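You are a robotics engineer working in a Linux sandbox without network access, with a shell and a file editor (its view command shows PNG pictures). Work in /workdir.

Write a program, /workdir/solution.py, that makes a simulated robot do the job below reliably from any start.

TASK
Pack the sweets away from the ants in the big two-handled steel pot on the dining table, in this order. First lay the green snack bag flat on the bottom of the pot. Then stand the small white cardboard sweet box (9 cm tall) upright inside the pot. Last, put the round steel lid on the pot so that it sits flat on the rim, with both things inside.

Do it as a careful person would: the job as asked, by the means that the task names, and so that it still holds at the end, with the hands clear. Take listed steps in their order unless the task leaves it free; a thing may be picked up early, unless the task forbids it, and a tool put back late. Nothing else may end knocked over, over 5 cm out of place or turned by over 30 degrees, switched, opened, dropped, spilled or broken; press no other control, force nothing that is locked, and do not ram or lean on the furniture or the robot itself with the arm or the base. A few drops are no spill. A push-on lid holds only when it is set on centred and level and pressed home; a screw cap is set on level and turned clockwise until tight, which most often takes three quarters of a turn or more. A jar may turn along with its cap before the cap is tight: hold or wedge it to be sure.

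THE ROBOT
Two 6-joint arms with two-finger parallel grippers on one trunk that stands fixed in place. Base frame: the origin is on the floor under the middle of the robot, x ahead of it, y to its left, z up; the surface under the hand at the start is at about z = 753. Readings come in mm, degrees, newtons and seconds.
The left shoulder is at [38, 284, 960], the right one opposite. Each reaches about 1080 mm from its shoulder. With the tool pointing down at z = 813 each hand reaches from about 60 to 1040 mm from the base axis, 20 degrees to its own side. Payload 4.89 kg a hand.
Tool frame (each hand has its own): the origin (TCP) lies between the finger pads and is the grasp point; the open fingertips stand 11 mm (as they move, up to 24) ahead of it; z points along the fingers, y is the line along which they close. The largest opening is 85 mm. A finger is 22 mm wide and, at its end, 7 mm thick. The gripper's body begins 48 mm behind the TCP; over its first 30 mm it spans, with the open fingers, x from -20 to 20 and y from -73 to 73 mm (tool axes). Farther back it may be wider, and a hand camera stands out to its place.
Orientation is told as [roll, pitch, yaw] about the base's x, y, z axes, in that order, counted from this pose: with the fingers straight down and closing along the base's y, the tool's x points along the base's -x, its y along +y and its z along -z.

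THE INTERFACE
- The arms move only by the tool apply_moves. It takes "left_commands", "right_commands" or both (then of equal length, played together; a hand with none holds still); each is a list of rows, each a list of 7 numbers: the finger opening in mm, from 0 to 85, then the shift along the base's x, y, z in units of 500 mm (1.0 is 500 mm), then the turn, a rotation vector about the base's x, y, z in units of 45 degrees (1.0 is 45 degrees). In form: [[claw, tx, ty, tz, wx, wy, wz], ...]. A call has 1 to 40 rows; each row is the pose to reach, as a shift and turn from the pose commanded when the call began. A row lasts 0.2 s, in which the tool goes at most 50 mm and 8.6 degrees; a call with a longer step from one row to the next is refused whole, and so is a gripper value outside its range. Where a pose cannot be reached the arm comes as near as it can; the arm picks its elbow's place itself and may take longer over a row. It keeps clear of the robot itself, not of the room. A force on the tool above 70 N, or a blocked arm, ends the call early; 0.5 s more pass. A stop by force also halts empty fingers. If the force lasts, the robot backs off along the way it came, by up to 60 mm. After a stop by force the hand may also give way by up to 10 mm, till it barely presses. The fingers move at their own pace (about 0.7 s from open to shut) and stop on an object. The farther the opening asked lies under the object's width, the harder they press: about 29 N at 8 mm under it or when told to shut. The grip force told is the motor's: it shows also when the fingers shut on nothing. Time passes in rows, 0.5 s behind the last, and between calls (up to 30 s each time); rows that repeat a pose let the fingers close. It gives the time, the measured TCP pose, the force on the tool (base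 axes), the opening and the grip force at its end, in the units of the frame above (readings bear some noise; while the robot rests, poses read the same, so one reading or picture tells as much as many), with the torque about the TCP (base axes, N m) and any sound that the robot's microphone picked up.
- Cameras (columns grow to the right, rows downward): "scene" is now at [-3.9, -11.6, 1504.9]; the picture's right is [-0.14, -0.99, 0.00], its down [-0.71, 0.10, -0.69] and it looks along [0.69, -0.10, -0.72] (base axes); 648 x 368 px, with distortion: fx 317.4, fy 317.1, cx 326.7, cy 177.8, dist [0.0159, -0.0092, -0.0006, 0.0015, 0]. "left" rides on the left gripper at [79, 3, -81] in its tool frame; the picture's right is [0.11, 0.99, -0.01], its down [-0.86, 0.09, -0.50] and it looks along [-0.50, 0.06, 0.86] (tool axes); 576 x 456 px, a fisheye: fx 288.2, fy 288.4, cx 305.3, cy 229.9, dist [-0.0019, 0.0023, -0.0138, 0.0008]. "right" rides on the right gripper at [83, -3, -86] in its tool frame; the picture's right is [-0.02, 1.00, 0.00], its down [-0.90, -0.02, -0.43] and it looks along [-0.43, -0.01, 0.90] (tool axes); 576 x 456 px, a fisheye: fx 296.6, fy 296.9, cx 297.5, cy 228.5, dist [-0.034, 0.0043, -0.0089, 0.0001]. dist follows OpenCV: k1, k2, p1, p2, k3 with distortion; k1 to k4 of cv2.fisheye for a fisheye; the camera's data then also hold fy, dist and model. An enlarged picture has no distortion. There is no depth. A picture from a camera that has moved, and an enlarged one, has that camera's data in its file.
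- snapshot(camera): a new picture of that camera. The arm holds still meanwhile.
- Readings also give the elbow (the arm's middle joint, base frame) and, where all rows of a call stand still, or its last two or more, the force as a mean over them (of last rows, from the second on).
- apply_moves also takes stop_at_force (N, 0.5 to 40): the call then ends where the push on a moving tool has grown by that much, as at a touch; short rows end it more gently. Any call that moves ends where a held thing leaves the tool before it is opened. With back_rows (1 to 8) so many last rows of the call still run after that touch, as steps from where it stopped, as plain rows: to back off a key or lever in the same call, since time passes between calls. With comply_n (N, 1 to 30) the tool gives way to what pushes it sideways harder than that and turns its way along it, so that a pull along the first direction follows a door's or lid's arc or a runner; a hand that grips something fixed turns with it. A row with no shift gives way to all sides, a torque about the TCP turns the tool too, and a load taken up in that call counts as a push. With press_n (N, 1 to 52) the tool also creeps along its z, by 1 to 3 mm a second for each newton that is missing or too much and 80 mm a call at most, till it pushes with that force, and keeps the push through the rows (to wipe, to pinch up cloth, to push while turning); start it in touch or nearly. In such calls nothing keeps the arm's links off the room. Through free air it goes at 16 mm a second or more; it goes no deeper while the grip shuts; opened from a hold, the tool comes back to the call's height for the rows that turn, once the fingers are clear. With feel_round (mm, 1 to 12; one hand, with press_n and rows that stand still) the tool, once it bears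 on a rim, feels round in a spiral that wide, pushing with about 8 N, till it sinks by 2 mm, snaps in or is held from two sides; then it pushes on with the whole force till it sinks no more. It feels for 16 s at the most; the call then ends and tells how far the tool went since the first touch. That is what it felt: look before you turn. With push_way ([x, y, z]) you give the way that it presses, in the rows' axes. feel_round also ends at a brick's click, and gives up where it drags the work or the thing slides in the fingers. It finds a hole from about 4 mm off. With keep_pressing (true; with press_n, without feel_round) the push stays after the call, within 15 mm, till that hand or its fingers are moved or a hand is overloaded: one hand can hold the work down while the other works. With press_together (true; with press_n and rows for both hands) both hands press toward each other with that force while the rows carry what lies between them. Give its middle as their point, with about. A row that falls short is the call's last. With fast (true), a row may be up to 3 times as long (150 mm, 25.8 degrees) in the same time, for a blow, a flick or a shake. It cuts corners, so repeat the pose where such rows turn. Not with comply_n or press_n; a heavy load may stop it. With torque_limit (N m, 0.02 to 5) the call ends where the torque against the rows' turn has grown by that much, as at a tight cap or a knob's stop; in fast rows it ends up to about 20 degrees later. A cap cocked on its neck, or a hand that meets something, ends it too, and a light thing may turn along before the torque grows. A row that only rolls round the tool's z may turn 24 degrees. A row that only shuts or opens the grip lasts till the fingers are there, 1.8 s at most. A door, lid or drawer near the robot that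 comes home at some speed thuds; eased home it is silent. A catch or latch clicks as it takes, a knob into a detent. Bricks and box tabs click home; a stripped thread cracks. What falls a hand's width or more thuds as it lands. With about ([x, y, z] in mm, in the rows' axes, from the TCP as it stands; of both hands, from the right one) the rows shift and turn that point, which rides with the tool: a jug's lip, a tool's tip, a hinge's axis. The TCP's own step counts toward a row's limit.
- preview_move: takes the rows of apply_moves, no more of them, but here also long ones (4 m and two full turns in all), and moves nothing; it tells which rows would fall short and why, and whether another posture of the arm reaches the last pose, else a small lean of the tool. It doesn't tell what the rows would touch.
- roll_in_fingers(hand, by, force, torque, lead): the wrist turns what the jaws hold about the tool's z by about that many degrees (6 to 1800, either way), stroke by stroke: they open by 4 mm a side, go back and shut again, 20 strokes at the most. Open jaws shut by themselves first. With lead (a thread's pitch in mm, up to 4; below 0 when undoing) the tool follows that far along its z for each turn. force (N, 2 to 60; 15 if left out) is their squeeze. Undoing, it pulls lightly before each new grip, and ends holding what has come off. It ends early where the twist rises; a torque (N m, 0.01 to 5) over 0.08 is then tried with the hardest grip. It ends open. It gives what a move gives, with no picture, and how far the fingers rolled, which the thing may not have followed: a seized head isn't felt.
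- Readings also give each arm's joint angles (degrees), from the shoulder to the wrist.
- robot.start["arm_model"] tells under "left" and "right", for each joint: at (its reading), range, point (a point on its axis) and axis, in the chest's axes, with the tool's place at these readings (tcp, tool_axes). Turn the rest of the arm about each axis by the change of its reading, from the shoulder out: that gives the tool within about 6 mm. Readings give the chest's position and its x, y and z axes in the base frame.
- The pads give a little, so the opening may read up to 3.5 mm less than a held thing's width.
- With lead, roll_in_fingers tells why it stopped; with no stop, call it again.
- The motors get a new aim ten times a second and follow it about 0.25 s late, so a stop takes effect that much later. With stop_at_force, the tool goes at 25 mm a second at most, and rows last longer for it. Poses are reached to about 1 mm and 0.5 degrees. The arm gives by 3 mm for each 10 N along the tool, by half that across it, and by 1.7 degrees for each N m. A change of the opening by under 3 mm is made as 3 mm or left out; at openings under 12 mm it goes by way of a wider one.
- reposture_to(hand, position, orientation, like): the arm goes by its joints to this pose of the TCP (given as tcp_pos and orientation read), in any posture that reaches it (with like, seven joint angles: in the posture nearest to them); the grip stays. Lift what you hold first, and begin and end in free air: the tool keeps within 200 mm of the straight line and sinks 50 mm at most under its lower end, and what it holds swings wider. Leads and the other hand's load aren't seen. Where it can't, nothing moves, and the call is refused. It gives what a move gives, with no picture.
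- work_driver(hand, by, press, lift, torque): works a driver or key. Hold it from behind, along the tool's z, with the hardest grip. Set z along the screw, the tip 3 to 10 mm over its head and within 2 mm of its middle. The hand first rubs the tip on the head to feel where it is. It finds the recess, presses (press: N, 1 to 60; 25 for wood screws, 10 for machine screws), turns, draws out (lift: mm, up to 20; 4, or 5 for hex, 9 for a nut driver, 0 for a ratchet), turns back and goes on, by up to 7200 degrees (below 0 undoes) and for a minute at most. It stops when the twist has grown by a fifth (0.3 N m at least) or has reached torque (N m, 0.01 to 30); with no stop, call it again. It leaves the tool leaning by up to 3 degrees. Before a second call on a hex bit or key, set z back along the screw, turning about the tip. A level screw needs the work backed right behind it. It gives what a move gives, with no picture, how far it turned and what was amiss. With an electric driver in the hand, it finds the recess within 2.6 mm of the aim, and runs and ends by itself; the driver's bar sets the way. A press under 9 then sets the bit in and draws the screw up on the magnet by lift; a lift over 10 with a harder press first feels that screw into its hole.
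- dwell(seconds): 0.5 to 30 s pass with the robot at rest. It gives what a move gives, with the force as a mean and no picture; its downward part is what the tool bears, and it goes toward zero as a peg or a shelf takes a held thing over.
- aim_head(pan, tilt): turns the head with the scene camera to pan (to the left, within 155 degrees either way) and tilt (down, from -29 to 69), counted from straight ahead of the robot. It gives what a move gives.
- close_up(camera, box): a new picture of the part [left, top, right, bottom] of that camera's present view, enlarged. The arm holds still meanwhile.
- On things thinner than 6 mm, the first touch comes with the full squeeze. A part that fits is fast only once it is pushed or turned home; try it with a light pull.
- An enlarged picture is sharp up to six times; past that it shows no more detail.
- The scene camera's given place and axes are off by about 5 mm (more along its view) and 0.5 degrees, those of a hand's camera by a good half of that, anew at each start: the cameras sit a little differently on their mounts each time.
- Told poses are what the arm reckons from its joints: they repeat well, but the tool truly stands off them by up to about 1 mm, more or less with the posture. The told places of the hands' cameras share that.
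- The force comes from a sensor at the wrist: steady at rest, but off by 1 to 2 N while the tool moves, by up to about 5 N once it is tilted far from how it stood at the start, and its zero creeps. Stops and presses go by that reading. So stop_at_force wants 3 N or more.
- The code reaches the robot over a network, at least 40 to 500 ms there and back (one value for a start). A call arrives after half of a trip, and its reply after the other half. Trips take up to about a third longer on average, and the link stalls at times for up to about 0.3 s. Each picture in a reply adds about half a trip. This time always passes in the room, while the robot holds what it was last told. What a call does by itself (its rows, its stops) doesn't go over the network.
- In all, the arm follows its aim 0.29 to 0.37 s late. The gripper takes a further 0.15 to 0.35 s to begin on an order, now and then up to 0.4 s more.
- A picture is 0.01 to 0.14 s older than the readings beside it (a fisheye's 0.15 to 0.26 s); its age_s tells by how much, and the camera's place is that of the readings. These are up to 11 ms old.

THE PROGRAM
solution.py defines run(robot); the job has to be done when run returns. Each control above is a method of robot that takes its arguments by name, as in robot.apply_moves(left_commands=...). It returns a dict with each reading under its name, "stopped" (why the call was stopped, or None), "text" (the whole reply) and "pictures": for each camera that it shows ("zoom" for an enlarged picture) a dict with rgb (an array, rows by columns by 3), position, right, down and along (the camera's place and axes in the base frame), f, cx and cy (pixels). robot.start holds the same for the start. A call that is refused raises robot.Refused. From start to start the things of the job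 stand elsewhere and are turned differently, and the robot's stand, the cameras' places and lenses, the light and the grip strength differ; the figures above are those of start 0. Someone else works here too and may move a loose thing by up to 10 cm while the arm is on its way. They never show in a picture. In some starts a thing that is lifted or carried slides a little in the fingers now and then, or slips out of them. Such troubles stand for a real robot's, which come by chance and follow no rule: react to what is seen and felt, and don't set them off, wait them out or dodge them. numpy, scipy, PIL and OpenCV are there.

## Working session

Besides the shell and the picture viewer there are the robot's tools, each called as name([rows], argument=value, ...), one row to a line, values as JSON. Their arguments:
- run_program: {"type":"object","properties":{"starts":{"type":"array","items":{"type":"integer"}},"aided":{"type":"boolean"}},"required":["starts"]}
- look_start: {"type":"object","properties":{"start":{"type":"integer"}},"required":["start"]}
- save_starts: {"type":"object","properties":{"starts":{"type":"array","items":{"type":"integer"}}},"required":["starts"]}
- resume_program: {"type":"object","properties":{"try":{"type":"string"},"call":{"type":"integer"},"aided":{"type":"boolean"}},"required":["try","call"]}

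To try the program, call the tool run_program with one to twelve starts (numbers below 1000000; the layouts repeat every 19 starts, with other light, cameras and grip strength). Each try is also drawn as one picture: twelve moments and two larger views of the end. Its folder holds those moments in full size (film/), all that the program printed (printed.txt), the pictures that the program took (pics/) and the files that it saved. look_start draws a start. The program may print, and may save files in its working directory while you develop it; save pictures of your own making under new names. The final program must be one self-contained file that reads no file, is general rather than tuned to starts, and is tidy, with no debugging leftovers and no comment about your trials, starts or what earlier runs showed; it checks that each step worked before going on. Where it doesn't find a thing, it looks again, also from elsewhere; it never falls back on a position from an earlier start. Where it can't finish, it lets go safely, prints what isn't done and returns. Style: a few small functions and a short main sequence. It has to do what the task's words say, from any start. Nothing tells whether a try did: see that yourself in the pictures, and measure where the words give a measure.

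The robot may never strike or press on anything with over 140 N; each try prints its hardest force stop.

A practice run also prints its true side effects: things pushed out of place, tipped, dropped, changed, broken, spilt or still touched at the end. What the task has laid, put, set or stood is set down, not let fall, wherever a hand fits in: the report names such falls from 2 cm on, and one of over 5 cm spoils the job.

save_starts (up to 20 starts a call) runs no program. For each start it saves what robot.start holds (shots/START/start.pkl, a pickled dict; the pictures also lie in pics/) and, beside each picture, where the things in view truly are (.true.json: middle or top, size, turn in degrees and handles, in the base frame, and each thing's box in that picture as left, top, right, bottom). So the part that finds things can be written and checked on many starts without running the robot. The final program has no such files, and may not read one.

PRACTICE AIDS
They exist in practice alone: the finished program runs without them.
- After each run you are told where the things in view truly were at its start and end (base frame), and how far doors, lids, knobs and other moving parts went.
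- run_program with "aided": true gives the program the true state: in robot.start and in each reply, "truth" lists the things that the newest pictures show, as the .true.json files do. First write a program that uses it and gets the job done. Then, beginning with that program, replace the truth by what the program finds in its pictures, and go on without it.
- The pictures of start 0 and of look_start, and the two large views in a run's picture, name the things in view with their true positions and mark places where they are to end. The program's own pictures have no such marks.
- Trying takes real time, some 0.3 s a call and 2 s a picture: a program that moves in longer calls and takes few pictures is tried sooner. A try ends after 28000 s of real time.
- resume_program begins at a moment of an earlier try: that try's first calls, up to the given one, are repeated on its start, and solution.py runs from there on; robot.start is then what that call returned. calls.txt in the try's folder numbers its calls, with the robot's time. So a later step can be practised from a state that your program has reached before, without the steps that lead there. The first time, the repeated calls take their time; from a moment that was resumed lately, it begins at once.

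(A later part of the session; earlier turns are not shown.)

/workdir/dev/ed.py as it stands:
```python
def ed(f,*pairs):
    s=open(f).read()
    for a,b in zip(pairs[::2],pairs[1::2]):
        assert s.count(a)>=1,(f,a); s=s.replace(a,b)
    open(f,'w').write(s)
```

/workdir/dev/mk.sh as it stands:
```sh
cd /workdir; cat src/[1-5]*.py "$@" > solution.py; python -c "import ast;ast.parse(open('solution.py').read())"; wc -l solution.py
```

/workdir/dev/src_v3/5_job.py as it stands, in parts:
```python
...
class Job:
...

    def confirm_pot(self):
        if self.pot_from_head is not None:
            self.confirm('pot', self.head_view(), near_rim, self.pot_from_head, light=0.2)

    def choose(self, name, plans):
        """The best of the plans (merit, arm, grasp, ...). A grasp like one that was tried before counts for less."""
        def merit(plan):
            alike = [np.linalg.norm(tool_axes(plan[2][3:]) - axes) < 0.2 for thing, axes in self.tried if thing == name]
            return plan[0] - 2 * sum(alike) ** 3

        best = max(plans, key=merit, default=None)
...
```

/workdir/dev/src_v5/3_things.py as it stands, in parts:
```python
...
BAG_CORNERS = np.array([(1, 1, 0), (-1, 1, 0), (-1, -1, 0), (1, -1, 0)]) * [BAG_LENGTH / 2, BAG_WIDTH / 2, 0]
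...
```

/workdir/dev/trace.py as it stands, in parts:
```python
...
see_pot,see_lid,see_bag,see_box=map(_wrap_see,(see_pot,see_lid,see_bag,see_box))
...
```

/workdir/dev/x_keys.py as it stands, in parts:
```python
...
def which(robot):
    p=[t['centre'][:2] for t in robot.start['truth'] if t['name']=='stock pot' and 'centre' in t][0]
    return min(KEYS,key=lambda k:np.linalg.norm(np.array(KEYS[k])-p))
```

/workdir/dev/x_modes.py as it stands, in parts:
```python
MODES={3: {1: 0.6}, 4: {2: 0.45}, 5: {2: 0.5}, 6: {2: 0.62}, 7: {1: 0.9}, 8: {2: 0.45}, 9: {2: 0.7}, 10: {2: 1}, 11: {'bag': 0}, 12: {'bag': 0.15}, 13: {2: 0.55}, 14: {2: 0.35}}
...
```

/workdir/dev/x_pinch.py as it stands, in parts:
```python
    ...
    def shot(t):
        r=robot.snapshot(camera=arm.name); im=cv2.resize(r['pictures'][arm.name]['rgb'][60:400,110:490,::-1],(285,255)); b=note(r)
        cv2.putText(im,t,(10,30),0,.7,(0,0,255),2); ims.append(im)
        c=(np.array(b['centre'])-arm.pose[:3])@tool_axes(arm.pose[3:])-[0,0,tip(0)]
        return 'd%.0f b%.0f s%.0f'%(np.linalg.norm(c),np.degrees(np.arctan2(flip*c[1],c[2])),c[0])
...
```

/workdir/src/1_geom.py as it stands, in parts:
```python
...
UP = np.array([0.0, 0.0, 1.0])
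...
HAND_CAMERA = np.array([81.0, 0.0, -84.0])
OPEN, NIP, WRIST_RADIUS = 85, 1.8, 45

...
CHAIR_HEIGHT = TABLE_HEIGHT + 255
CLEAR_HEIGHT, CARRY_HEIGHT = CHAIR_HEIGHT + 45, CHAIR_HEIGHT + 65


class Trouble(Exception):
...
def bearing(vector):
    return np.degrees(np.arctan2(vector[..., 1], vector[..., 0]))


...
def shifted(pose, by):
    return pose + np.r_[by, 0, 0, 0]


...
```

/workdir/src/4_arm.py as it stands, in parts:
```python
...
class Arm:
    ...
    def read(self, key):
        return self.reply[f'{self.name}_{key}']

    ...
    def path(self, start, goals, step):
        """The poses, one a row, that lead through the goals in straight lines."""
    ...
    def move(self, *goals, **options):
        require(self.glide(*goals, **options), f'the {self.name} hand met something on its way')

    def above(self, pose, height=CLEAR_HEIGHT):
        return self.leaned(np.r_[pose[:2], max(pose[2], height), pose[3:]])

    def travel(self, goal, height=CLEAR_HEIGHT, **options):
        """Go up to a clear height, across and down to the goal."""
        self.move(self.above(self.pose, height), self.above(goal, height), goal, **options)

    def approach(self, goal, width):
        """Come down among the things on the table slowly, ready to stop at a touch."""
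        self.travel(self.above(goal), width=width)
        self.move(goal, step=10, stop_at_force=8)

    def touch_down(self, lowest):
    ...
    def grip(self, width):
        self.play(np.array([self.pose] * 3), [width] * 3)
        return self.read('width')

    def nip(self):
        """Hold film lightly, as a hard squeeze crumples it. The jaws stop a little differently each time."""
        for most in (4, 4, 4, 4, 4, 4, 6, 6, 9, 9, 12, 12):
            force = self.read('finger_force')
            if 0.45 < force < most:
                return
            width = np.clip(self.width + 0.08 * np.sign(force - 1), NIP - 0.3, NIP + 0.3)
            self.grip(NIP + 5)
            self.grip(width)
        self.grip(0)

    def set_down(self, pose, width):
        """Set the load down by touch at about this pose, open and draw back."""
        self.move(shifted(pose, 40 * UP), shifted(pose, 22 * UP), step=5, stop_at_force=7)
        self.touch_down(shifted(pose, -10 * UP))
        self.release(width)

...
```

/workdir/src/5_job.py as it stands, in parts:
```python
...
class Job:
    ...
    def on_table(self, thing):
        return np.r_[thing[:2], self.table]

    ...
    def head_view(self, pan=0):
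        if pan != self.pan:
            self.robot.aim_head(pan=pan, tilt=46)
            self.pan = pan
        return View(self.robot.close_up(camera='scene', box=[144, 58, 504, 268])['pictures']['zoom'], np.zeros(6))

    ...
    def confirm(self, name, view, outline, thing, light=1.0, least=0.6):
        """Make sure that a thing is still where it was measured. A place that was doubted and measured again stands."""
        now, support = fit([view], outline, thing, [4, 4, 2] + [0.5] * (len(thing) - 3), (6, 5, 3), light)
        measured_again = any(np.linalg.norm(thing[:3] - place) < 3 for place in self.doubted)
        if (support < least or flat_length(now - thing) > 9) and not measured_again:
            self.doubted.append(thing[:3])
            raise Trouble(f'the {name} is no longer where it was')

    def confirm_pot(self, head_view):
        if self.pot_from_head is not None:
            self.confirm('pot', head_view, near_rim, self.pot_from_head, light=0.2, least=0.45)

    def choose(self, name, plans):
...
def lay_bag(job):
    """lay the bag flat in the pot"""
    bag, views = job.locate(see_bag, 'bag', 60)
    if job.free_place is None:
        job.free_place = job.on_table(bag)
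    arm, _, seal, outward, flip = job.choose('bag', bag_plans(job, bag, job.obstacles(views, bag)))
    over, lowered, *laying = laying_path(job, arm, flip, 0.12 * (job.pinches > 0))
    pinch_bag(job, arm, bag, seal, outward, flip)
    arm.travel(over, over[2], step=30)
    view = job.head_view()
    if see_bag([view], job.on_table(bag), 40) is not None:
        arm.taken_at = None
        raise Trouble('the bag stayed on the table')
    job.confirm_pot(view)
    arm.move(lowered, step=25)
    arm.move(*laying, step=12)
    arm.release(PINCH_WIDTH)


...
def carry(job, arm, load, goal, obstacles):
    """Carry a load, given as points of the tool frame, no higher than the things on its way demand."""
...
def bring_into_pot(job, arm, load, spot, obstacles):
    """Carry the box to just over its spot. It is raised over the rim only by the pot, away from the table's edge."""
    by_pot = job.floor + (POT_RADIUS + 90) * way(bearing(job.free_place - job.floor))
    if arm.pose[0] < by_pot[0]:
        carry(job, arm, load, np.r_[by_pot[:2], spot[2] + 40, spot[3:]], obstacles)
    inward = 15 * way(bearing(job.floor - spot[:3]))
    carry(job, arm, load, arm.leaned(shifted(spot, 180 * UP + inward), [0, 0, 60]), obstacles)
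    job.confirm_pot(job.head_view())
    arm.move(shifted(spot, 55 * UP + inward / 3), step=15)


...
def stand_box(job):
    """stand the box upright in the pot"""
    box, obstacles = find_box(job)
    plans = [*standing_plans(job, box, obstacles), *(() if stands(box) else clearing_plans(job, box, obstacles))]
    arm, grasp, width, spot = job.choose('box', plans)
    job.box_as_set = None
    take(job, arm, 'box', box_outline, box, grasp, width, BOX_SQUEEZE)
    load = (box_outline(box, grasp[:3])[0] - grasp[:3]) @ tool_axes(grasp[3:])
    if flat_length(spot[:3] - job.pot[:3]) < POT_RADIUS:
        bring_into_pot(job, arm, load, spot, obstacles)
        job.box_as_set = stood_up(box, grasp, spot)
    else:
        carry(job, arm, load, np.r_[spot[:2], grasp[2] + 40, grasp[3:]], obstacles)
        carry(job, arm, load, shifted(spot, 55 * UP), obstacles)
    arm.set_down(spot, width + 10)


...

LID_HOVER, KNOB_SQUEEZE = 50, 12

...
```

View /workdir/dev/v.png

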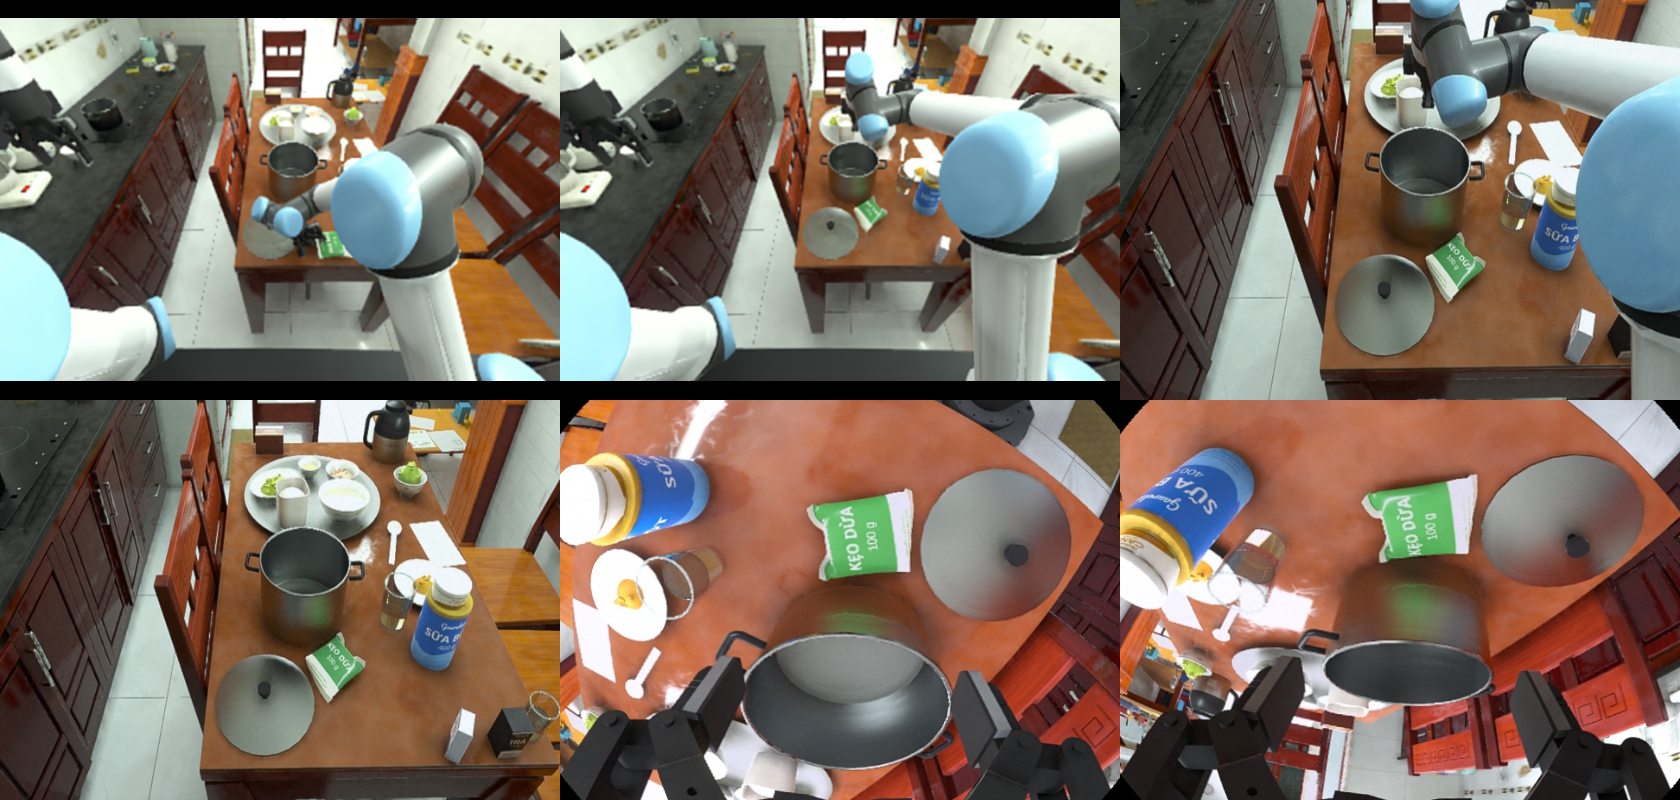

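```bash
cd /workdir && grep "plan \|STOP\|Trouble\|see_b.*+4.*| T\|heard\|unmoved" runs/053_start222/out.txt | grep -v "see_pot\|see_lid" | sed -n 13,60p | sed 's/\(see_bag v[0-9]*+4 \[[^,]*,[^,]*,[^,]*,[^,]*\),/\1 |/' | cut -c1-230; echo; grep "plan \|STOP\|Trouble\|see_b.*+4.*| T\|heard\|unmoved\|FORCED" runs/053_start212/out.txt | grep -v "see_pot\|see_lid" | head -24 | cut -c1-260;  grep " grip " runs/053_start212/out.txt | head -30 | tr '\n' ';'
```

```text
Trouble: no hand can get at the bag and bring it to the pot.
292 see_bag v47+4 [634.1, -141.4, 757.8, 305.6 | -5.7, -3.8, 19.3, 1.4, 8.7, -10.9, 7.1, -5.4, -12.6, -2.9, 0.4, 5.5] m1.61 0.66 | T [634.0, -142.0, 760.0] top 39 z [0, 28, 39, 23]
292 plan bag -63.0 right [587, -74, 774, -52, 0, 38] [598, -89, 741] [-1, 1, 0] 1
308 unmoved bag_outline v51 True 0.68 [0.5, 1.9]
312 STOP right left [-0.4, 0.4, 17.6] [1.7, -1.3, 1.2] 
314 STOP right left [-0.6, 0.7, 17.3] [1.8, -1.7, 1.4] 
315 unmoved bag_outline v52 True 0.75 [-0.3, 1.9]
Trouble: the bag stayed on the table.
412 see_bag v58+4 [637.7, -147.3, 757.9, 307.7 | -2.5, -3.0, 12.7, -1.6, 6.1, 7.6, 6.5, -2.8, -7.3, -2.4, -0.2, 1.0] m1.60 0.59 | T [639.0, -148.0, 760.0] top 39 z [0, 28, 39, 23]
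412 plan bag 40.8 right [587, -80, 774, -52, 0, 42] [599, -94, 741] [-1, 1, 0] 1
428 unmoved bag_outline v62 True 0.72 [-0.8, 1.8]
432 STOP right left [-0.5, -0.0, 16.5] [1.3, -1.0, 1.1] 
434 STOP right left [-0.6, 0.6, 15.0] [1.7, -1.6, 1.3] 
436 STOP right left [-0.8, 0.7, 14.8] [0.5, -1.7, 1.7] 
437 unmoved bag_outline v63 False 0.75 [10.1, -7.0]
Trouble: the bag is no longer where it was.
467 see_bag v68+4 [638.1, -146.7, 757.8, 307.1 | -2.8, -4.2, 16.0, -2.9, 8.2, 0.1, 7.7, -3.5, -8.5, -2.1, -0.5, 2.1] m1.60 0.6 | T [639.0, -148.0, 760.0] top 39 z [0, 28, 39, 23]
467 plan bag 33.6 right [588, -79, 774, -52, 0, 42] [600, -93, 741] [-1, 1, 0] 1
483 unmoved bag_outline v72 True 0.79 [-4.0, 5.6]
488 STOP right left [0.3, 0.0, 16.7] [1.2, -1.5, 0.5] 
489 STOP right left [0.1, 0.2, 16.6] [1.1, -1.6, 1.5] 
491 unmoved bag_outline v73 True 0.63 [2.2, -1.7]
Trouble: the bag stayed on the table.
588 see_bag v79+4 [644.5, -153.7, 757.9, 309.5 | -6.9, -3.0, 10.0, 0.8, 6.4, 10.7, 7.4, -1.5, -7.6, -1.4, -1.9, 2.2] m1.58 0.6 | T [646.0, -156.0, 760.0] top 39 z [0, 28, 39, 23]
595 plan bag 44.6 left [593, -89, 774, 52, 0, 223] [606, -103, 741] [-1, 1, 0] -1
613 unmoved bag_outline v83 True 0.64 [-0.5, 3.1]
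618 STOP left left [0.7, -0.1, 14.8] [1.0, -2.4, 2.0] 
620 STOP left left [0.6, 0.0, 14.8] [1.2, -2.4, 2.3] 
621 unmoved bag_outline v84 True 0.89 [0.8, 1.0]
Trouble: the bag stayed on the table.
715 see_bag v90+4 [662.5, -170.2, 757.8, 306.9 | -9.7, 1.1, 15.1, 15.2, 2.5, 1.2, -0.2, -6.7, -14.5, -5.3, 3.1, 4.2] m1.62 0.72 | T [660.0, -167.0, 760.0] top 39 z [0, 28, 39, 23]
715 plan bag 22.3 right [615, -107, 774, -52, 0, 29] [624, -123, 741] [0, 1, 0] 1
731 unmoved bag_outline v94 True 0.86 [-3.8, 6.0]
737 STOP right left [-0.0, 0.0, 10.5] [1.4, -1.7, 0.4] 
739 STOP right left [-0.1, -0.1, 10.5] [1.5, -1.4, 0.4] 
740 unmoved bag_outline v95 True 0.78 [-4.6, 6.6]
Trouble: the bag stayed on the table.
837 see_bag v101+4 [678.4, -193.2, 757.8, 309.2 | -10.5, 0.7, 17.4, 15.3, 2.5, 1.8, 0.6, -6.3, -16.7, -5.5, 3.1, 6.3] m1.63 0.74 | T [676.0, -190.0, 760.0] top 39 z [0, 28, 39, 23]
837 plan bag -4.3 right [629, -132, 774, -52, 0, 32] [639, -148, 741] [-1, 1, 0] 1
853 unmoved bag_outline v105 True 0.8 [-3.5, 5.6]
860 STOP right left [-0.0, 0.5, 10.3] [1.6, -1.2, 1.0] 
861 STOP right left [-0.2, 0.4, 10.4] [1.2, -1.0, 0.7] 
862 unmoved bag_outline v106 True 0.75 [-3.7, 5.3]
Trouble: the bag stayed on the table.

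85 see_bag v12+4 [478.4, -9.0, 773.5, 96.7, 0.6, 2.5, -3.6, -0.1, 2.3, -2.5, -0.5, -2.7, -0.7, -0.0, -2.1, -1.9] m2.13 0.94 | T [479.0, -9.0, 770.0] top 26 z [15, 15, 15, 14]
92 plan bag 69.1 left [468, 77, 790, -52, 0, 6] [470, 59, 757] [0, 1, 0] 1
106 unmoved bag_outline v16 True 0.97 [1.8, 1.3]
112 STOP left left [-0.5, 0.5, 10.8] [-1.4, 0.8, 0.6] 
114 STOP left left [-0.4, 0.7, 10.8] [-1.1, 0.3, 1.9] 
115 unmoved bag_outline v17 True 0.96 [2.0, 0.5]
180 unmoved near_rim v18 True 0.95 [0.4, -0.1]
187 STOP left left [2.4, 0.2, 32.1] [-0.6, -0.5, -0.5] stopped in row 19 (left hand): the force on the tool passed its limit at 70 N (the readings are from after the stop); the commanded pose is now the measured one
Trouble: the left hand met something on its way.
236 see_bag v23+4 [539.9, 40.2, 773.5, 175.4, -2.6, 0.5, 2.5, 2.0, 5.3, -7.2, 1.5, -4.9, -6.9, -1.1, -0.8, 0.6] m1.95 0.82 | T [537.0, 41.0, 770.0] top 29 z [28, 11, 11, 4]
236 plan bag 52.5 left [455, 47, 790, 52, 0, 266] [474, 46, 757] [-1, 0, 0] -1
253 unmoved bag_outline v27 True 0.87 [0.8, -1.0]
260 STOP left left [-0.1, 0.0, 10.8] [-2.8, -1.0, -0.7] 
261 STOP left left [-0.5, -0.1, 10.5] [-2.7, -0.9, 0.4] 
262 unmoved bag_outline v28 True 0.9 [6.4, -1.2]
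Trouble: the bag stayed on the table.
356 see_bag v34+4 [563.0, 48.4, 773.5, 182.0, -4.7, -0.3, 2.8, 2.8, 5.6, -5.9, 1.2, -4.2, -6.7, 0.7, -1.2, 0.4] m1.91 0.81 | T [561.0, 48.0, 770.0] top 29 z [29, 11, 11, 5]
356 plan bag 52.0 left [478, 45, 790, 52, 0, -85] [497, 47, 757] [-1, 0, 0] -1
373 unmoved bag_outline v38 True 0.81 [-3.4, -0.6]
379 STOP left left [-0.1, -0.1, 11.4] [-3.7, -0.5, -0.3] 
380 STOP left left [-0.1, -0.1, 11.4] [-2.8, -0.4, 0.2] 
381 unmoved bag_outline v39 True 0.89 [1.5, -0.5]
394 unmoved near_rim v40 True 0.9 [0.2, -0.2]
439 see_box v45+4 [456.7, -116.5, 798.3, 163.5, 46.9, 28.1, 84.5, 0.2, -0.0] m1.35 0.95 0.25 m0.69 0.32 0.24 m0.65 0.36 0.16 | T [458.0, -116.0, 799.0] yaw 163.0 tilt 0
120 grip 1.8 1.6 0.0;122 grip 6.8 7.2 0.0;124 grip 1.7 2.4 0.1;126 grip 6.8 7.2 0.1;128 grip 1.6 0.4 19.7;130 grip 6.8 6.8 0.2;132 grip 1.7 2.4 0.0;134 grip 6.8 7.2 0.1;136 grip 1.6 0.8 19.6;138 grip 6.8 7.6 0.0;140 grip 1.7 2.9 0.0;142 grip 6.8 7.2 0.1;144 grip 1.6 0.0 15.0;145 grip 6.8 6.0 0.0;149 grip 1.7 1.6 0.0;151 grip 6.8 7.2 0.0;153 grip 1.6 0.0 16.1;154 grip 6.8 6.0 0.0;158 grip 1.7 1.2 0.0;160 grip 6.8 6.8 0.1;162 grip 1.6 0.0 15.6;163 grip 6.8 6.0 0.1;166 grip 1.7 1.6 0.0;168 grip 6.8 7.2 0.1;170 grip 1.6 0.0 15.8;171 grip 0 0.0 15.8;205 grip 25.0 24.8 0.1;268 grip 1.8 1.9 0.1;270 grip 6.8 6.0 0.1;273 grip 1.7 2.9 0.0;
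```

```bash
cd /workdir && cat runs/053_start212/printed.txt; python - <<'E'
import json
L=json.load(open('/workdir/runs/053_start212/log2.json'))
for i,v in enumerate(L['views'][:24]):
    t=v['truth'].get('stock pot'); print(i,t and (t['centre'],t.get('yaw'),t.get('handles')))
for p in L['poses']:
    if 170<p[0]<200: print(p[0],p[1],len(p[2]),p[2][0],p[2][-1])
    if p[0] in (181,182,183): print(p[2])
E
grep see_pot runs/053_start212/out.txt | head -5; ls runs/053_start212/film; grep -n "" runs/053_start212/calls.txt | sed -n 72,84p
```

```text
Trouble: the left hand met something on its way.
Trouble: the bag stayed on the table.
Trouble: the load slipped out of the fingers.
Trouble: the load slipped out of the fingers.
Trouble: the load slipped out of the fingers.
Done.
0 ([781.0, 158.0, 831.0], 99.0, [[804.0, 10.0, 891.0], [757.0, 306.0, 891.0]])
1 ([781.0, 158.0, 831.0], 99.0, [[804.0, 10.0, 891.0], [757.0, 306.0, 891.0]])
2 ([781.0, 158.0, 831.0], 99.0, [[804.0, 10.0, 891.0], [757.0, 306.0, 891.0]])
3 ([781.0, 158.0, 831.0], 99.0, [[804.0, 10.0, 891.0], [757.0, 306.0, 891.0]])
4 ([781.0, 158.0, 831.0], 99.0, [[804.0, 10.0, 891.0], [757.0, 306.0, 891.0]])
5 ([781.0, 158.0, 831.0], 99.0, [[804.0, 10.0, 891.0], [757.0, 306.0, 891.0]])
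6 ([781.0, 158.0, 831.0], 99.0, [[804.0, 10.0, 891.0], [757.0, 306.0, 891.0]])
7 ([781.0, 158.0, 831.0], 99.0, [[804.0, 10.0, 891.0], [757.0, 306.0, 891.0]])
8 ([781.0, 158.0, 831.0], 99.0, [[804.0, 10.0, 891.0], [757.0, 306.0, 891.0]])
9 ([781.0, 158.0, 831.0], 99.0, [[804.0, 10.0, 891.0], [757.0, 306.0, 891.0]])
10 ([781.0, 158.0, 831.0], 99.0, [[804.0, 10.0, 891.0], [757.0, 306.0, 891.0]])
11 ([781.0, 158.0, 831.0], 99.0, [[804.0, 10.0, 891.0], [757.0, 306.0, 891.0]])
12 ([781.0, 158.0, 831.0], 99.0, [[804.0, 10.0, 891.0], [757.0, 306.0, 891.0]])
13 ([781.0, 158.0, 831.0], 99.0, [[804.0, 10.0, 891.0], [757.0, 306.0, 891.0]])
14 ([781.0, 158.0, 831.0], 99.0, [[804.0, 10.0, 891.0], [757.0, 306.0, 891.0]])
15 ([781.0, 158.0, 831.0], 99.0, [[804.0, 10.0, 891.0], [757.0, 306.0, 891.0]])
16 ([781.0, 158.0, 831.0], 99.0, [[804.0, 10.0, 891.0], [757.0, 306.0, 891.0]])
17 ([781.0, 158.0, 831.0], 99.0, [[804.0, 10.0, 891.0], [757.0, 306.0, 891.0]])
18 ([781.0, 158.0, 831.0], 99.0, [[804.0, 10.0, 891.0], [757.0, 306.0, 891.0]])
19 ([790.0, 189.0, 831.0], 96.0, [[806.0, 40.0, 891.0], [774.0, 339.0, 891.0]])
20 ([790.0, 189.0, 831.0], 96.0, [[806.0, 40.0, 891.0], [774.0, 339.0, 891.0]])
21 ([790.0, 189.0, 831.0], 96.0, [[806.0, 40.0, 891.0], [774.0, 339.0, 891.0]])
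22 ([790.0, 189.0, 831.0], 96.0, [[806.0, 40.0, 891.0], [774.0, 339.0, 891.0]])
23 ([790.0, 189.0, 831.0], 96.0, [[806.0, 40.0, 891.0], [774.0, 339.0, 891.0]])
171 left 8 [469.8, 62.7, 801.6, -51.8, -0.1, 6.1] [473.6, 28.2, 906.6, -36.0, 0.0, 6.3]
174 left 26 [473.5, 28.2, 935.1, -36.1, -0.2, 6.3] [757.1, 152.7, 1076.6, -36.0, 0.0, 101.4]
180 left 6 [759.0, 152.9, 1055.1, -35.7, -0.0, 101.5] [767.3, 154.7, 946.8, -35.0, 0.0, 101.4]
182 left 19 [778.1, 156.9, 943.3, -35.1, -0.1, 101.5] [746.1, 150.5, 835.2, -1.0, 0.0, 101.4]
[[778.1, 156.9, 943.3, -35.1, -0.1, 101.5], [788.7, 159.1, 940.2, -34.9, -0.1, 101.5], [799.4, 161.2, 937.2, -34.6, -0.1, 101.5], [810.0, 163.4, 934.2, -34.4, -0.0, 101.4], [820.7, 165.5, 931.1, -34.2, -0.0, 101.4], [831.3, 167.6, 928.1, -34.0, 0.0, 101.4], [832.3, 167.8, 919.1, -34.0, 0.0, 101.4], [821.2, 165.6, 915.4, -34.0, 0.0, 101.4], [810.1, 163.4, 911.8, -34.0, 0.0, 101.4], [799.0, 161.1, 908.1, -34.0, 0.0, 101.4], [789.0, 159.1, 904.0, -32.7, 0.0, 101.4], [779.0, 157.1, 900.0, -31.3, 0.0, 101.4], [769.0, 155.1, 896.0, -30.0, 0.0, 101.4], [761.5, 153.6, 888.5, -24.0, 0.0, 101.4], [753.9, 152.0, 881.0, -18.0, 0.0, 101.4], [751.0, 151.4, 869.5, -13.0, 0.0, 101.4], [748.1, 150.9, 858.0, -8.0, 0.0, 101.4], [747.1, 150.7, 846.6, -4.5, 0.0, 101.4], [746.1, 150.5, 835.2, -1.0, 0.0, 101.4]]
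187 left 39 [748.5, 150.7, 886.0, -4.0, 1.3, 101.4] [469.6, 64.3, 908.2, -51.8, -0.1, 6.0]
195 left 31 [470.4, 64.9, 904.7, -52.0, -0.2, 6.3] [469.6, 64.3, 788.2, -51.8, -0.1, 6.0]
50 see_pot v0+1 [770.6, 164.3, 907.1, 115.8] m0.95 0.81 
69 see_pot v9+3 [780.8, 157.5, 907.1, 117.7] m1.22 0.99 | T [781.0, 158.0, 831.0] yaw 99.0 tilt 0
69 see_pot v0+1 [770.7, 164.3, 907.1, 115.8] m0.94 0.81 
212 see_pot v19+1 [780.0, 195.4, 907.1, 115.5] m0.95 0.74 
225 see_pot v20+3 [790.6, 189.2, 907.2, 117.6] m1.22 0.99 | T [790.0, 189.0, 831.0] yaw 96.0 tilt 0
00_0s.png
01_21s.png
02_65s.png
03_92s.png
04_128s.png
05_182s.png
06_234s.png
07_332s.png
08_415s.png
09_520s.png
10_720s.png
11_760s.png
72:72 169.6 s apply_moves
73:73 171.0 s apply_moves
74:74 173.5 s apply_moves
75:75 179.6 s apply_moves
76:76 179.8 s close_up
77:77 182.1 s apply_moves
78:78 186.7 s apply_moves
79:79 195.3 s apply_moves
80:80 202.4 s apply_moves
81:81 204.6 s apply_moves
82:82 206.9 s apply_moves
83:83 211.5 s apply_moves
84:84 211.7 s close_up
```

```bash
cd /workdir && cp -r src dev/src_v6 && cat dev/ed.py && python - <<'E'
import sys; sys.path.insert(0,'dev')
from ed import ed
ed('src/1_geom.py','OPEN, NIP, WRIST_RADIUS = 85, 1.8, 45','WRIST_RADIUS = 45\nOPEN, NIP = 85, 1.75  # The widest opening, and the narrowest that the gripper does not take for "shut".')
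ed('src/4_arm.py','''        for most in (4, 4, 4, 4, 4, 4, 6, 6, 9, 9, 12, 12):
            force = self.read('finger_force')
            if 0.45 < force < most:
                return
            width = np.clip(self.width + 0.08 * np.sign(force - 1), NIP - 0.3, NIP + 0.3)
            self.grip(NIP + 5)
            self.grip(width)
        self.grip(0)
''','''        for attempt in range(16):
            if 0.45 < self.read('finger_force') < max(4, attempt):
                return
            self.grip(NIP + 5)
            self.grip(NIP)
        self.grip(0)
''','''        """Set the load down by touch at about this pose, open and draw back."""
        self.move(shifted(pose, 40 * UP), shifted(pose, 22 * UP), step=5, stop_at_force=7)
        self.touch_down''','''        """Set the load, which hovers over this pose, down by touch, open and draw back."""
        self.touch_down''','''    def approach(self, goal, width):
        """Come down among the things on the table slowly, ready to stop at a touch."""
        self.travel(self.above(goal), width=width)
        self.move(goal, step=10, stop_at_force=8)
''','''    def ease(self, *goals):
        """Move among the things slowly, ready to stop at a touch."""
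        self.move(*goals, step=10, stop_at_force=8)

    def approach(self, goal, width):
        self.travel(self.above(goal), width=width)
        self.ease(goal)
''')
ed('src/5_job.py','''    def confirm_pot(self, head_view):
        if self.pot_from_head is not None:
            self.confirm('pot', head_view, near_rim, self.pot_from_head, light=0.2, least=0.45)
''','''    def confirm_pot(self):
        if self.pot_from_head is not None:
            self.confirm('pot', self.head_view(), near_rim, self.pot_from_head, light=0.2, least=0.4)

    def lower_at_pot(self, arm, *goals):
        """Bring a load down at the pot, making sure before and after that the pot is still there."""
        self.confirm_pot()
        arm.ease(*goals)
        self.confirm_pot()
''','''    view = job.head_view()
    if see_bag([view], job.on_table(bag), 40) is not None:''','''    if see_bag([job.head_view()], job.on_table(bag), 40) is not None:''','''    job.confirm_pot(view)
    arm.move(lowered, step=25)
    arm.move(*laying, step=12)
''','''    job.lower_at_pot(arm, lowered)
    arm.ease(*laying)
''','''    job.confirm_pot(job.head_view())
    arm.move(shifted(spot, 55 * UP + inward / 3), step=15)
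''','''    job.lower_at_pot(arm, shifted(spot, 55 * UP + inward / 3), shifted(spot, 40 * UP), shifted(spot, HOVER * UP))
''','''        carry(job, arm, load, shifted(spot, 55 * UP), obstacles)
''','''        carry(job, arm, load, shifted(spot, 55 * UP), obstacles)
        arm.ease(shifted(spot, HOVER * UP))
''','''    job.confirm_pot(job.head_view())
    arm.set_down(seat, 70)''','''    job.lower_at_pot(arm, shifted(seat, HOVER * UP))
    arm.set_down(seat, 70)''')
s=open('src/5_job.py').read().replace('LID_HOVER','LID_LIFT'); open('src/5_job.py','w').write(s)
ed('src/1_geom.py','''CLEAR_HEIGHT, CARRY_HEIGHT = CHAIR_HEIGHT + 45, CHAIR_HEIGHT + 65
''','''CLEAR_HEIGHT, CARRY_HEIGHT = CHAIR_HEIGHT + 45, CHAIR_HEIGHT + 65
HOVER = 22  # From this height on, a load is lowered by touch.
''')
E
grep -n "confirm_pot\|HOVER\|LID_LIFT" src/*.py; cat dev/x_modes.py dev/x_keys.py | cut -c1-300; cat dev/x_stuck.py | head -30; grep "plan \|Trouble\|see_b.*+4.*| T" runs/053_start221/out.txt | head -14 | cut -c1-220
```

```text
def ed(f,*pairs):
    s=open(f).read()
    for a,b in zip(pairs[::2],pairs[1::2]):
        assert s.count(a)>=1,(f,a); s=s.replace(a,b)
    open(f,'w').write(s)
src/1_geom.py:30:HOVER = 22  # From this height on, a load is lowered by touch.
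src/5_job.py:115:    def confirm_pot(self):
src/5_job.py:121:        self.confirm_pot()
src/5_job.py:123:        self.confirm_pot()
src/5_job.py:348:    job.lower_at_pot(arm, shifted(spot, 55 * UP + inward / 3), shifted(spot, 40 * UP), shifted(spot, HOVER * UP))
src/5_job.py:371:        arm.ease(shifted(spot, HOVER * UP))
src/5_job.py:377:LID_LIFT, KNOB_SQUEEZE = 50, 12
src/5_job.py:387:        if arm.reaches(grasp, 60) and arm.reaches(seat, LID_LIFT + 15) and arm.reaches(grasp, seat[2] - grasp[2] + LID_LIFT + 15):
src/5_job.py:400:    arm.travel(shifted(seat, LID_LIFT * UP), seat[2] + LID_LIFT, step=25)
src/5_job.py:401:    job.lower_at_pot(arm, shifted(seat, HOVER * UP))

MODES={3: {1: 0.6}, 4: {2: 0.45}, 5: {2: 0.5}, 6: {2: 0.62}, 7: {1: 0.9}, 8: {2: 0.45}, 9: {2: 0.7}, 10: {2: 1}, 11: {'bag': 0}, 12: {'bag': 0.15}, 13: {2: 0.55}, 14: {2: 0.35}}
ROUNDS=11

KEYS={0: [852.0, -3.0], 1: [827.0, 100.0], 2: [826.0, 51.0], 3: [781.0, 158.0], 4: [871.0, 129.0], 5: [889.0, -115.0], 6: [901.0, 41.0], 7: [806.0, -58.0], 8: [864.0, -37.0], 9: [898.0, 76.0], 10: [875.0, 8.0], 11: [813.0, -151.0], 12: [800.0, 57.0], 13: [809.0, -72.0], 14: [815.0, 142.0], 15: [850.
def which(robot):
    p=[t['centre'][:2] for t in robot.start['truth'] if t['name']=='stock pot' and 'centre' in t][0]
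    return min(KEYS,key=lambda k:np.linalg.norm(np.array(KEYS[k])-p))

P=np.array([[777.5, 158.2, 943.3, -34.8, 0.1, 101.5], [788.1, 160.3, 940.1, -34.6, 0.1, 101.5], [798.8, 162.4, 936.9, -34.5, 0.0, 101.5], [809.5, 164.5, 933.8, -34.3, 0.0, 101.5], [820.1, 166.6, 930.6, -34.2, 0.0, 101.5], [830.8, 168.7, 927.4, -34.0, 0.0, 101.5], [831.8, 168.9, 918.4, -34.0, 0.0, 101.5], [820.7, 166.7, 914.7, -34.0, 0.0, 101.5], [809.6, 164.4, 911.0, -34.0, 0.0, 101.5], [798.5, 162.2, 907.4, -34.0, 0.0, 101.5], [788.5, 160.1, 903.3, -32.7, 0.0, 101.5], [778.5, 158.1, 899.3, -31.3, 0.0, 101.5], [768.5, 156.1, 895.3, -30.0, 0.0, 101.5], [761.0, 154.6, 887.8, -24.0, 0.0, 101.5], [753.4, 153.0, 880.3, -18.0, -0.0, 101.5], [750.5, 152.4, 868.8, -13.0, 0.0, 101.5], [747.6, 151.8, 857.3, -8.0, 0.0, 101.5], [746.6, 151.6, 845.9, -4.5, 0.0, 101.5], [745.6, 151.4, 834.5, -1.0, 0.0, 101.5]])
def run(robot):
    arm=Arm(robot,'left'); arm.width=1.8
    ims=[]
    def shot(t):
        r=robot.snapshot(camera=arm.name); im=r['pictures'][arm.name]['rgb'][...,::-1].copy()
        b=[x for x in r.get('truth') or [] if 'bag' in x['name'] and 'centre' in x]
        print(t,np.round(arm.pose),arm.read('width'),arm.read('finger_force'),b and (b[0]['top_z'],np.int32(b[0]['corners']).tolist()))
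        cv2.putText(im,t,(10,30),0,1,(0,0,255),2); ims.append(cv2.resize(im,None,fx=.7,fy=.7))
    shot('0')
    for i,j in ((0,7),(7,10),(10,13),(13,15),(15,17),(17,40)):
        arm.play(P[i:j],[1.8]*len(P[i:j])); shot(str(j))
    arm.release(32); shot('rel')
    cv2.imwrite('s.png',np.vstack([np.hstack(ims[i:i+4]) for i in range(0,len(ims),4)]))
94 see_bag v12+4 [502.0, -108.9, 760.3, 96.0, 0.7, 2.5, -3.4, -0.5, 2.7, -2.1, -0.5, -2.9, -0.1, 0.3, -2.3, -1.1] m2.16 0.94 | T [502.0, -109.0, 757.0] top 27 z [15, 16, 16, 15]
102 plan bag 67.1 left [493, -22, 777, -52, 0, 6] [495, -41, 744] [0, 1, 0] 1
Trouble: forced drop.
184 see_bag v22+4 [525.0, -45.3, 760.3, 103.5, 0.1, 2.0, -6.6, -0.2, 2.1, 1.0, 0.4, -2.1, 1.8, -0.4, -2.0, -1.2] m2.09 0.87 | T [526.0, -45.0, 757.0] top 27 z [15, 20, 18, 14]
191 plan bag 30.3 left [505, 39, 777, -52, 0, 13] [509, 21, 744] [0, 1, 0] 1
Trouble: the bag stayed on the table.
325 see_bag v33+4 [525.6, -48.1, 760.3, 104.6, 0.2, 2.5, -4.3, 0.1, 1.8, 0.8, 0.4, -2.0, 2.1, -0.6, -2.2, -0.8] m2.06 0.87 | T [526.0, -48.0, 757.0] top 27 z [15, 20, 18, 14]
333 plan bag 39.1 left [504, 36, 777, -52, 0, 14] [508, 17, 744] [0, 1, 0] 1
Trouble: the bag stayed on the table.
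466 see_bag v44+4 [530.9, -66.4, 760.3, 104.7, 0.2, 2.3, -6.3, -0.2, 2.2, 1.0, 0.2, -2.0, 1.3, -0.2, -2.5, -1.8] m2.08 0.89 | T [532.0, -67.0, 757.0] top 27 z [15, 20, 18, 14]
473 plan bag 32.9 left [509, 17, 777, 52, 0, 195] [514, -1, 744] [0, 1, 0] -1
Trouble: the bag stayed on the table.
612 see_bag v55+4 [537.0, -94.2, 760.3, 108.7, 0.1, 2.7, -4.6, -0.3, 2.1, 0.7, 0.1, -1.9, 1.7, 0.1, -2.8, -2.2] m2.15 0.91 | T [538.0, -94.0, 757.0] top 27 z [15, 20, 18, 14]
619 plan bag 61.8 left [509, -12, 777, 52, 0, 199] [515, -30, 744] [0, 1, 0] -1
```

```bash
cd /workdir && grep "unmoved bag" runs/053_start221/out.txt | cut -c1-60; python -c "
import cv2,numpy as np
fs=['221/v17','221/v27','221/v38','221/v60','212/v28','222/v52']
ims=[cv2.imread('runs/053_start%s.png'%f)[40:400,60:540] for f in fs]
cv2.imwrite('dev/v.png',np.vstack([np.hstack(ims[:3]),np.hstack(ims[3:])]))"; grep " grip 1\.[678]" runs/053_start221/out.txt | awk '{printf "%s:%s %s/%s; ",$1,$3,$4,$5}'
```

```text
117 unmoved bag_outline v16 True 0.97 [1.3, -0.0]
127 unmoved bag_outline v17 True 0.97 [1.0, -0.5]
207 unmoved bag_outline v26 True 0.87 [0.9, 0.1]
215 unmoved bag_outline v27 True 0.81 [0.0, 1.5]
348 unmoved bag_outline v37 True 0.87 [0.7, 1.1]
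356 unmoved bag_outline v38 True 0.82 [-0.2, 2.2]
492 unmoved bag_outline v48 True 0.88 [-0.3, 4.5]
501 unmoved bag_outline v49 True 0.74 [1.2, 4.1]
637 unmoved bag_outline v59 True 0.89 [-0.4, 3.2]
647 unmoved bag_outline v60 True 0.85 [1.0, 3.0]
133:1.8 2.0/0.0; 138:1.7 1.2/0.8; 221:1.8 0.8/0.0; 226:1.7 0.8/0.1; 231:1.6 0.0/23.2; 236:1.7 2.0/0.0; 241:1.6 0.0/21.0; 246:1.7 2.0/0.1; 250:1.6 0.0/21.4; 255:1.7 2.0/0.0; 259:1.6 0.0/21.1; 263:1.7 1.5/0.0; 267:1.6 0.0/23.9; 272:1.7 2.0/0.2; 276:1.6 0.0/23.1; 364:1.8 1.2/0.1; 368:1.7 1.2/0.2; 372:1.6 0.0/23.3; 377:1.7 2.0/0.0; 381:1.6 0.0/21.5; 386:1.7 1.5/0.0; 390:1.6 0.0/22.6; 395:1.7 1.5/0.0; 399:1.6 0.0/23.0; 404:1.7 2.0/0.1; 408:1.6 0.0/21.8; 413:1.7 1.5/0.1; 417:1.6 0.0/21.3; 509:1.8 0.8/0.1; 513:1.7 0.8/0.1; 517:1.6 0.0/22.6; 522:1.7 0.8/0.0; 526:1.6 0.0/22.5; 532:1.7 2.0/0.0; 536:1.6 0.0/21.3; 541:1.7 1.5/0.1; 545:1.6 0.0/23.1; 550:1.7 2.0/0.1; 554:1.6 0.0/21.6; 559:1.7 2.5/0.2; 564:1.6 0.0/22.7; 654:1.8 1.5/10.6; 
```

View /workdir/dev/v.png

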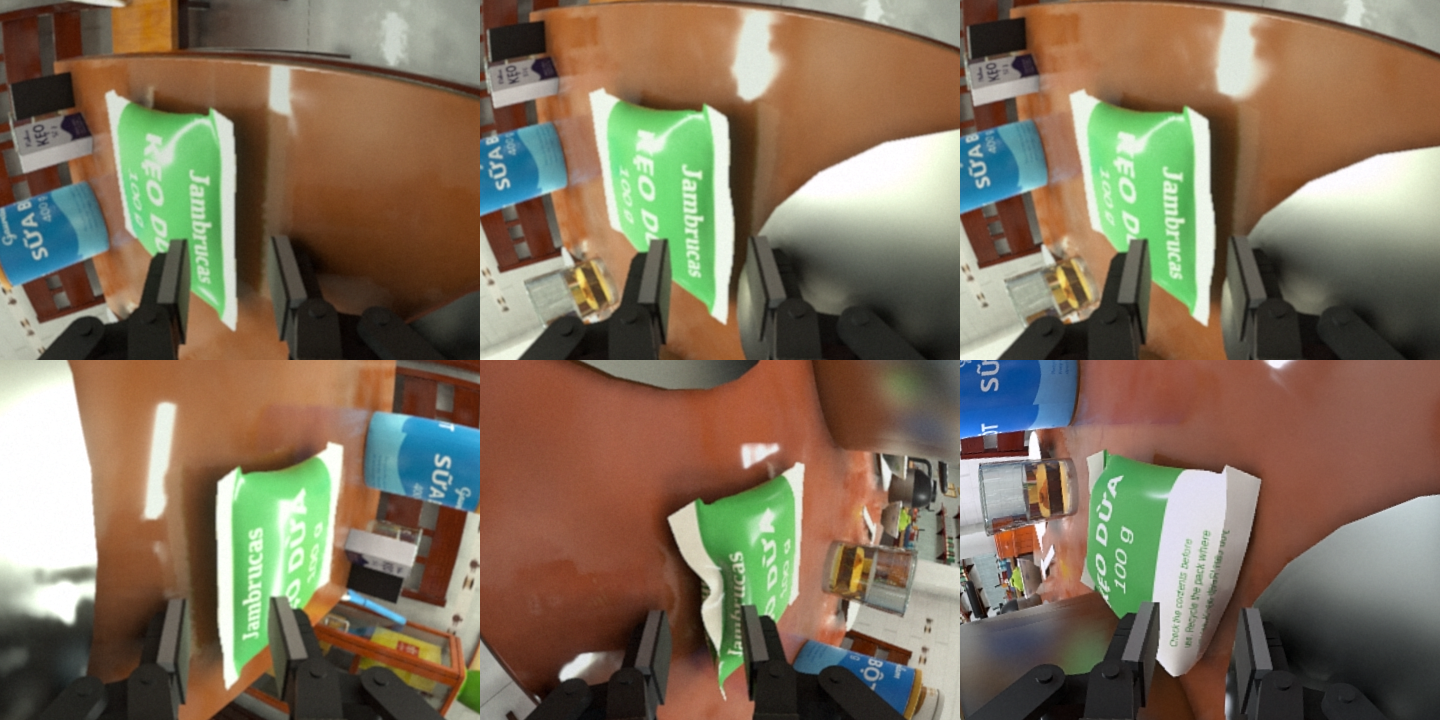

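```bash
cd /workdir && cat dev/x_m.py dev/x_pinch.py dev/sheet.py; python - <<'E'
import json,glob,numpy as np
for d in sorted(glob.glob('/workdir/runs/05[23]_*')):
    T=json.load(open(d+'/log2.json'))['views'][0]['truth']
    b=T['coconut candy bag']; l=T['pot lid']
    print(d[-3:],int(np.hypot(*(np.array(b['centre'])-l['centre'])[:2])-119-68),end='; ')
E
```

```text
MODES={0:(1.9,13)}

def run(robot):
    job=Job(robot); T={}; ims=[]
    def note(r): T.update({x['name']:x for x in r.get('truth') or [] if 'centre' in x}); return T['coconut candy bag']
    job.make_way(); b=note(robot.snapshot(camera='scene'))
    W,DEPTH=MODES[min(MODES,key=lambda k:abs(k-robot.start['pictures']['left']['cx']))]
    c=np.array(T['stock pot']['centre']); job.table=c[2]-75; job.pot=np.r_[c[:2],c[2]+75,117.5]; job.lid_place=job.on_table(np.array(T['pot lid']['centre']))
    cs=np.array(b['corners']); e=max((cs[1]-cs[0],cs[2]-cs[1]),key=np.linalg.norm)
    bag=np.r_[cs.mean(0)[:2],job.table+16.5,bearing(e),np.zeros(12)]
    obst=np.vstack([circle(job.pot[:3],115,150)[0],circle(np.array(T['sweet box']['centre'])+45*UP,28,20)[0]])
    arm,_,seal,outward,flip=job.choose('bag',bag_plans(job,bag,obst))
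    over,lowered,*laying=laying_path(job,arm,flip)
    def pose(distance, height, width=PINCH_WIDTH, lean=PINCH_LEAN): return pinch_pose(seal + distance * outward + height * UP, bearing(outward), flip, lean, width)
    def shot(t):
        r=robot.snapshot(camera=arm.name); im=cv2.resize(r['pictures'][arm.name]['rgb'][60:400,110:490,::-1],(285,255)); b=note(r)
        cv2.putText(im,t,(10,30),0,.7,(0,0,255),2); ims.append(im)
        c=(np.array(b['centre'])-arm.pose[:3])@tool_axes(arm.pose[3:])-[0,0,tip(0)]
        return 'd%.0f b%.0f s%.0f'%(np.linalg.norm(c),np.degrees(np.arctan2(flip*c[1],c[2])),c[0])
    arm.travel(pose(10,14),width=PINCH_WIDTH)
    arm.touch_down(pose(10, -6))
    height = arm.pose[2] - pose(10, 0)[2] + 2
    arm.move(pose(10, height)); arm.move(pose(-DEPTH, height), step=4)
    widths = [26, 26, 20, 20, 14, 14, 8, 8, W, W, W, W]
    arm.play(np.array([pose(-DEPTH, height + 9 * (1 - width / PINCH_WIDTH), width) for width in widths]), widths)
    o=['W',W,'D',DEPTH,arm.read('width'),arm.read('finger_force')]
    for _ in range(5):
        force=arm.read('finger_force')
        if 3<force<22: break
        arm.grip(max(arm.width+(0.4 if force>3 else -0.4),0)); o.append((round(float(arm.width),1),arm.read('width'),arm.read('finger_force')))
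    try:
        arm.move(pose(-20, 70, 0), pose(-45, 130, 0, 36), step=18)
        arm.travel(over, over[2], step=30); o.append(shot('W%s D%s'%(W,DEPTH)))
        arm.move(lowered, step=25); o+=[shot('low'),arm.read('width'),arm.read('finger_force')]
        arm.move(*laying, step=12)
        arm.release(PINCH_WIDTH)
    except Trouble as t: o.append(t)
    arm.move(arm.above(arm.pose),width=85); shot('end'); b=T['coconut candy bag']
    print(*o,'top',b['top_z']-job.floor[2],'mid',b['centre'][2]-job.floor[2])
    cv2.imwrite('s.png',np.hstack(ims[::2]))
import cv2,numpy as np,sys
ims=[cv2.putText(cv2.imread(d+'/s.png'),d.split('start')[-1],(300,245),0,.7,(0,0,255),2) for d in sys.argv[1:]]
while len(ims)%3: ims.append(ims[0]*0)
cv2.imwrite('/workdir/dev/v.png',np.vstack([np.hstack(ims[i:i+3]) for i in range(0,len(ims),3)]))
200 82; 201 67; 202 67; 203 73; 204 69; 205 66; 206 65; 207 82; 208 62; 209 76; 210 62; 211 67; 212 87; 213 73; 214 67; 215 63; 216 68; 217 71; 218 67; 219 82; 220 67; 221 67; 222 73; 223 69; 
```

```bash
cd /workdir && python - <<'E'
s=open('dev/x_pinch.py').read()
s=s.replace("W,DEPTH=MODES[min(MODES,key=lambda k:abs(k-robot.start['pictures']['left']['cx']))]","W,DEPTH=[(1.75,17),(6,20),(11,24)][which(robot)%3]")
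s=s.replace("bearing(e),np.zeros(12)]","bearing(e)+90,(BAG_CORNERS*[109/136-1,136/109-1,0]).ravel()]")
a=s.index("    for _ in range(5):"); b=s.index("    try:")
s=s[:a]+"    shot('pinch')\n"+s[b:]
s=s.replace("np.hstack(ims[::2])","np.hstack([ims[0],ims[1],ims[-1]])")
open('dev/x_side.py','w').write(s)
E
sed -i 's/while len(ims)%3/N=3 if ims[0].shape[1]<600 else 2\nwhile len(ims)%N/; s/ims\[i:i+3\]) for i in range(0,len(ims),3)/ims[i:i+N]) for i in range(0,len(ims),N)/' dev/sheet.py; sh dev/mk.sh dev/x_keys.py dev/x_side.py
```

```text
1067 solution.py
```

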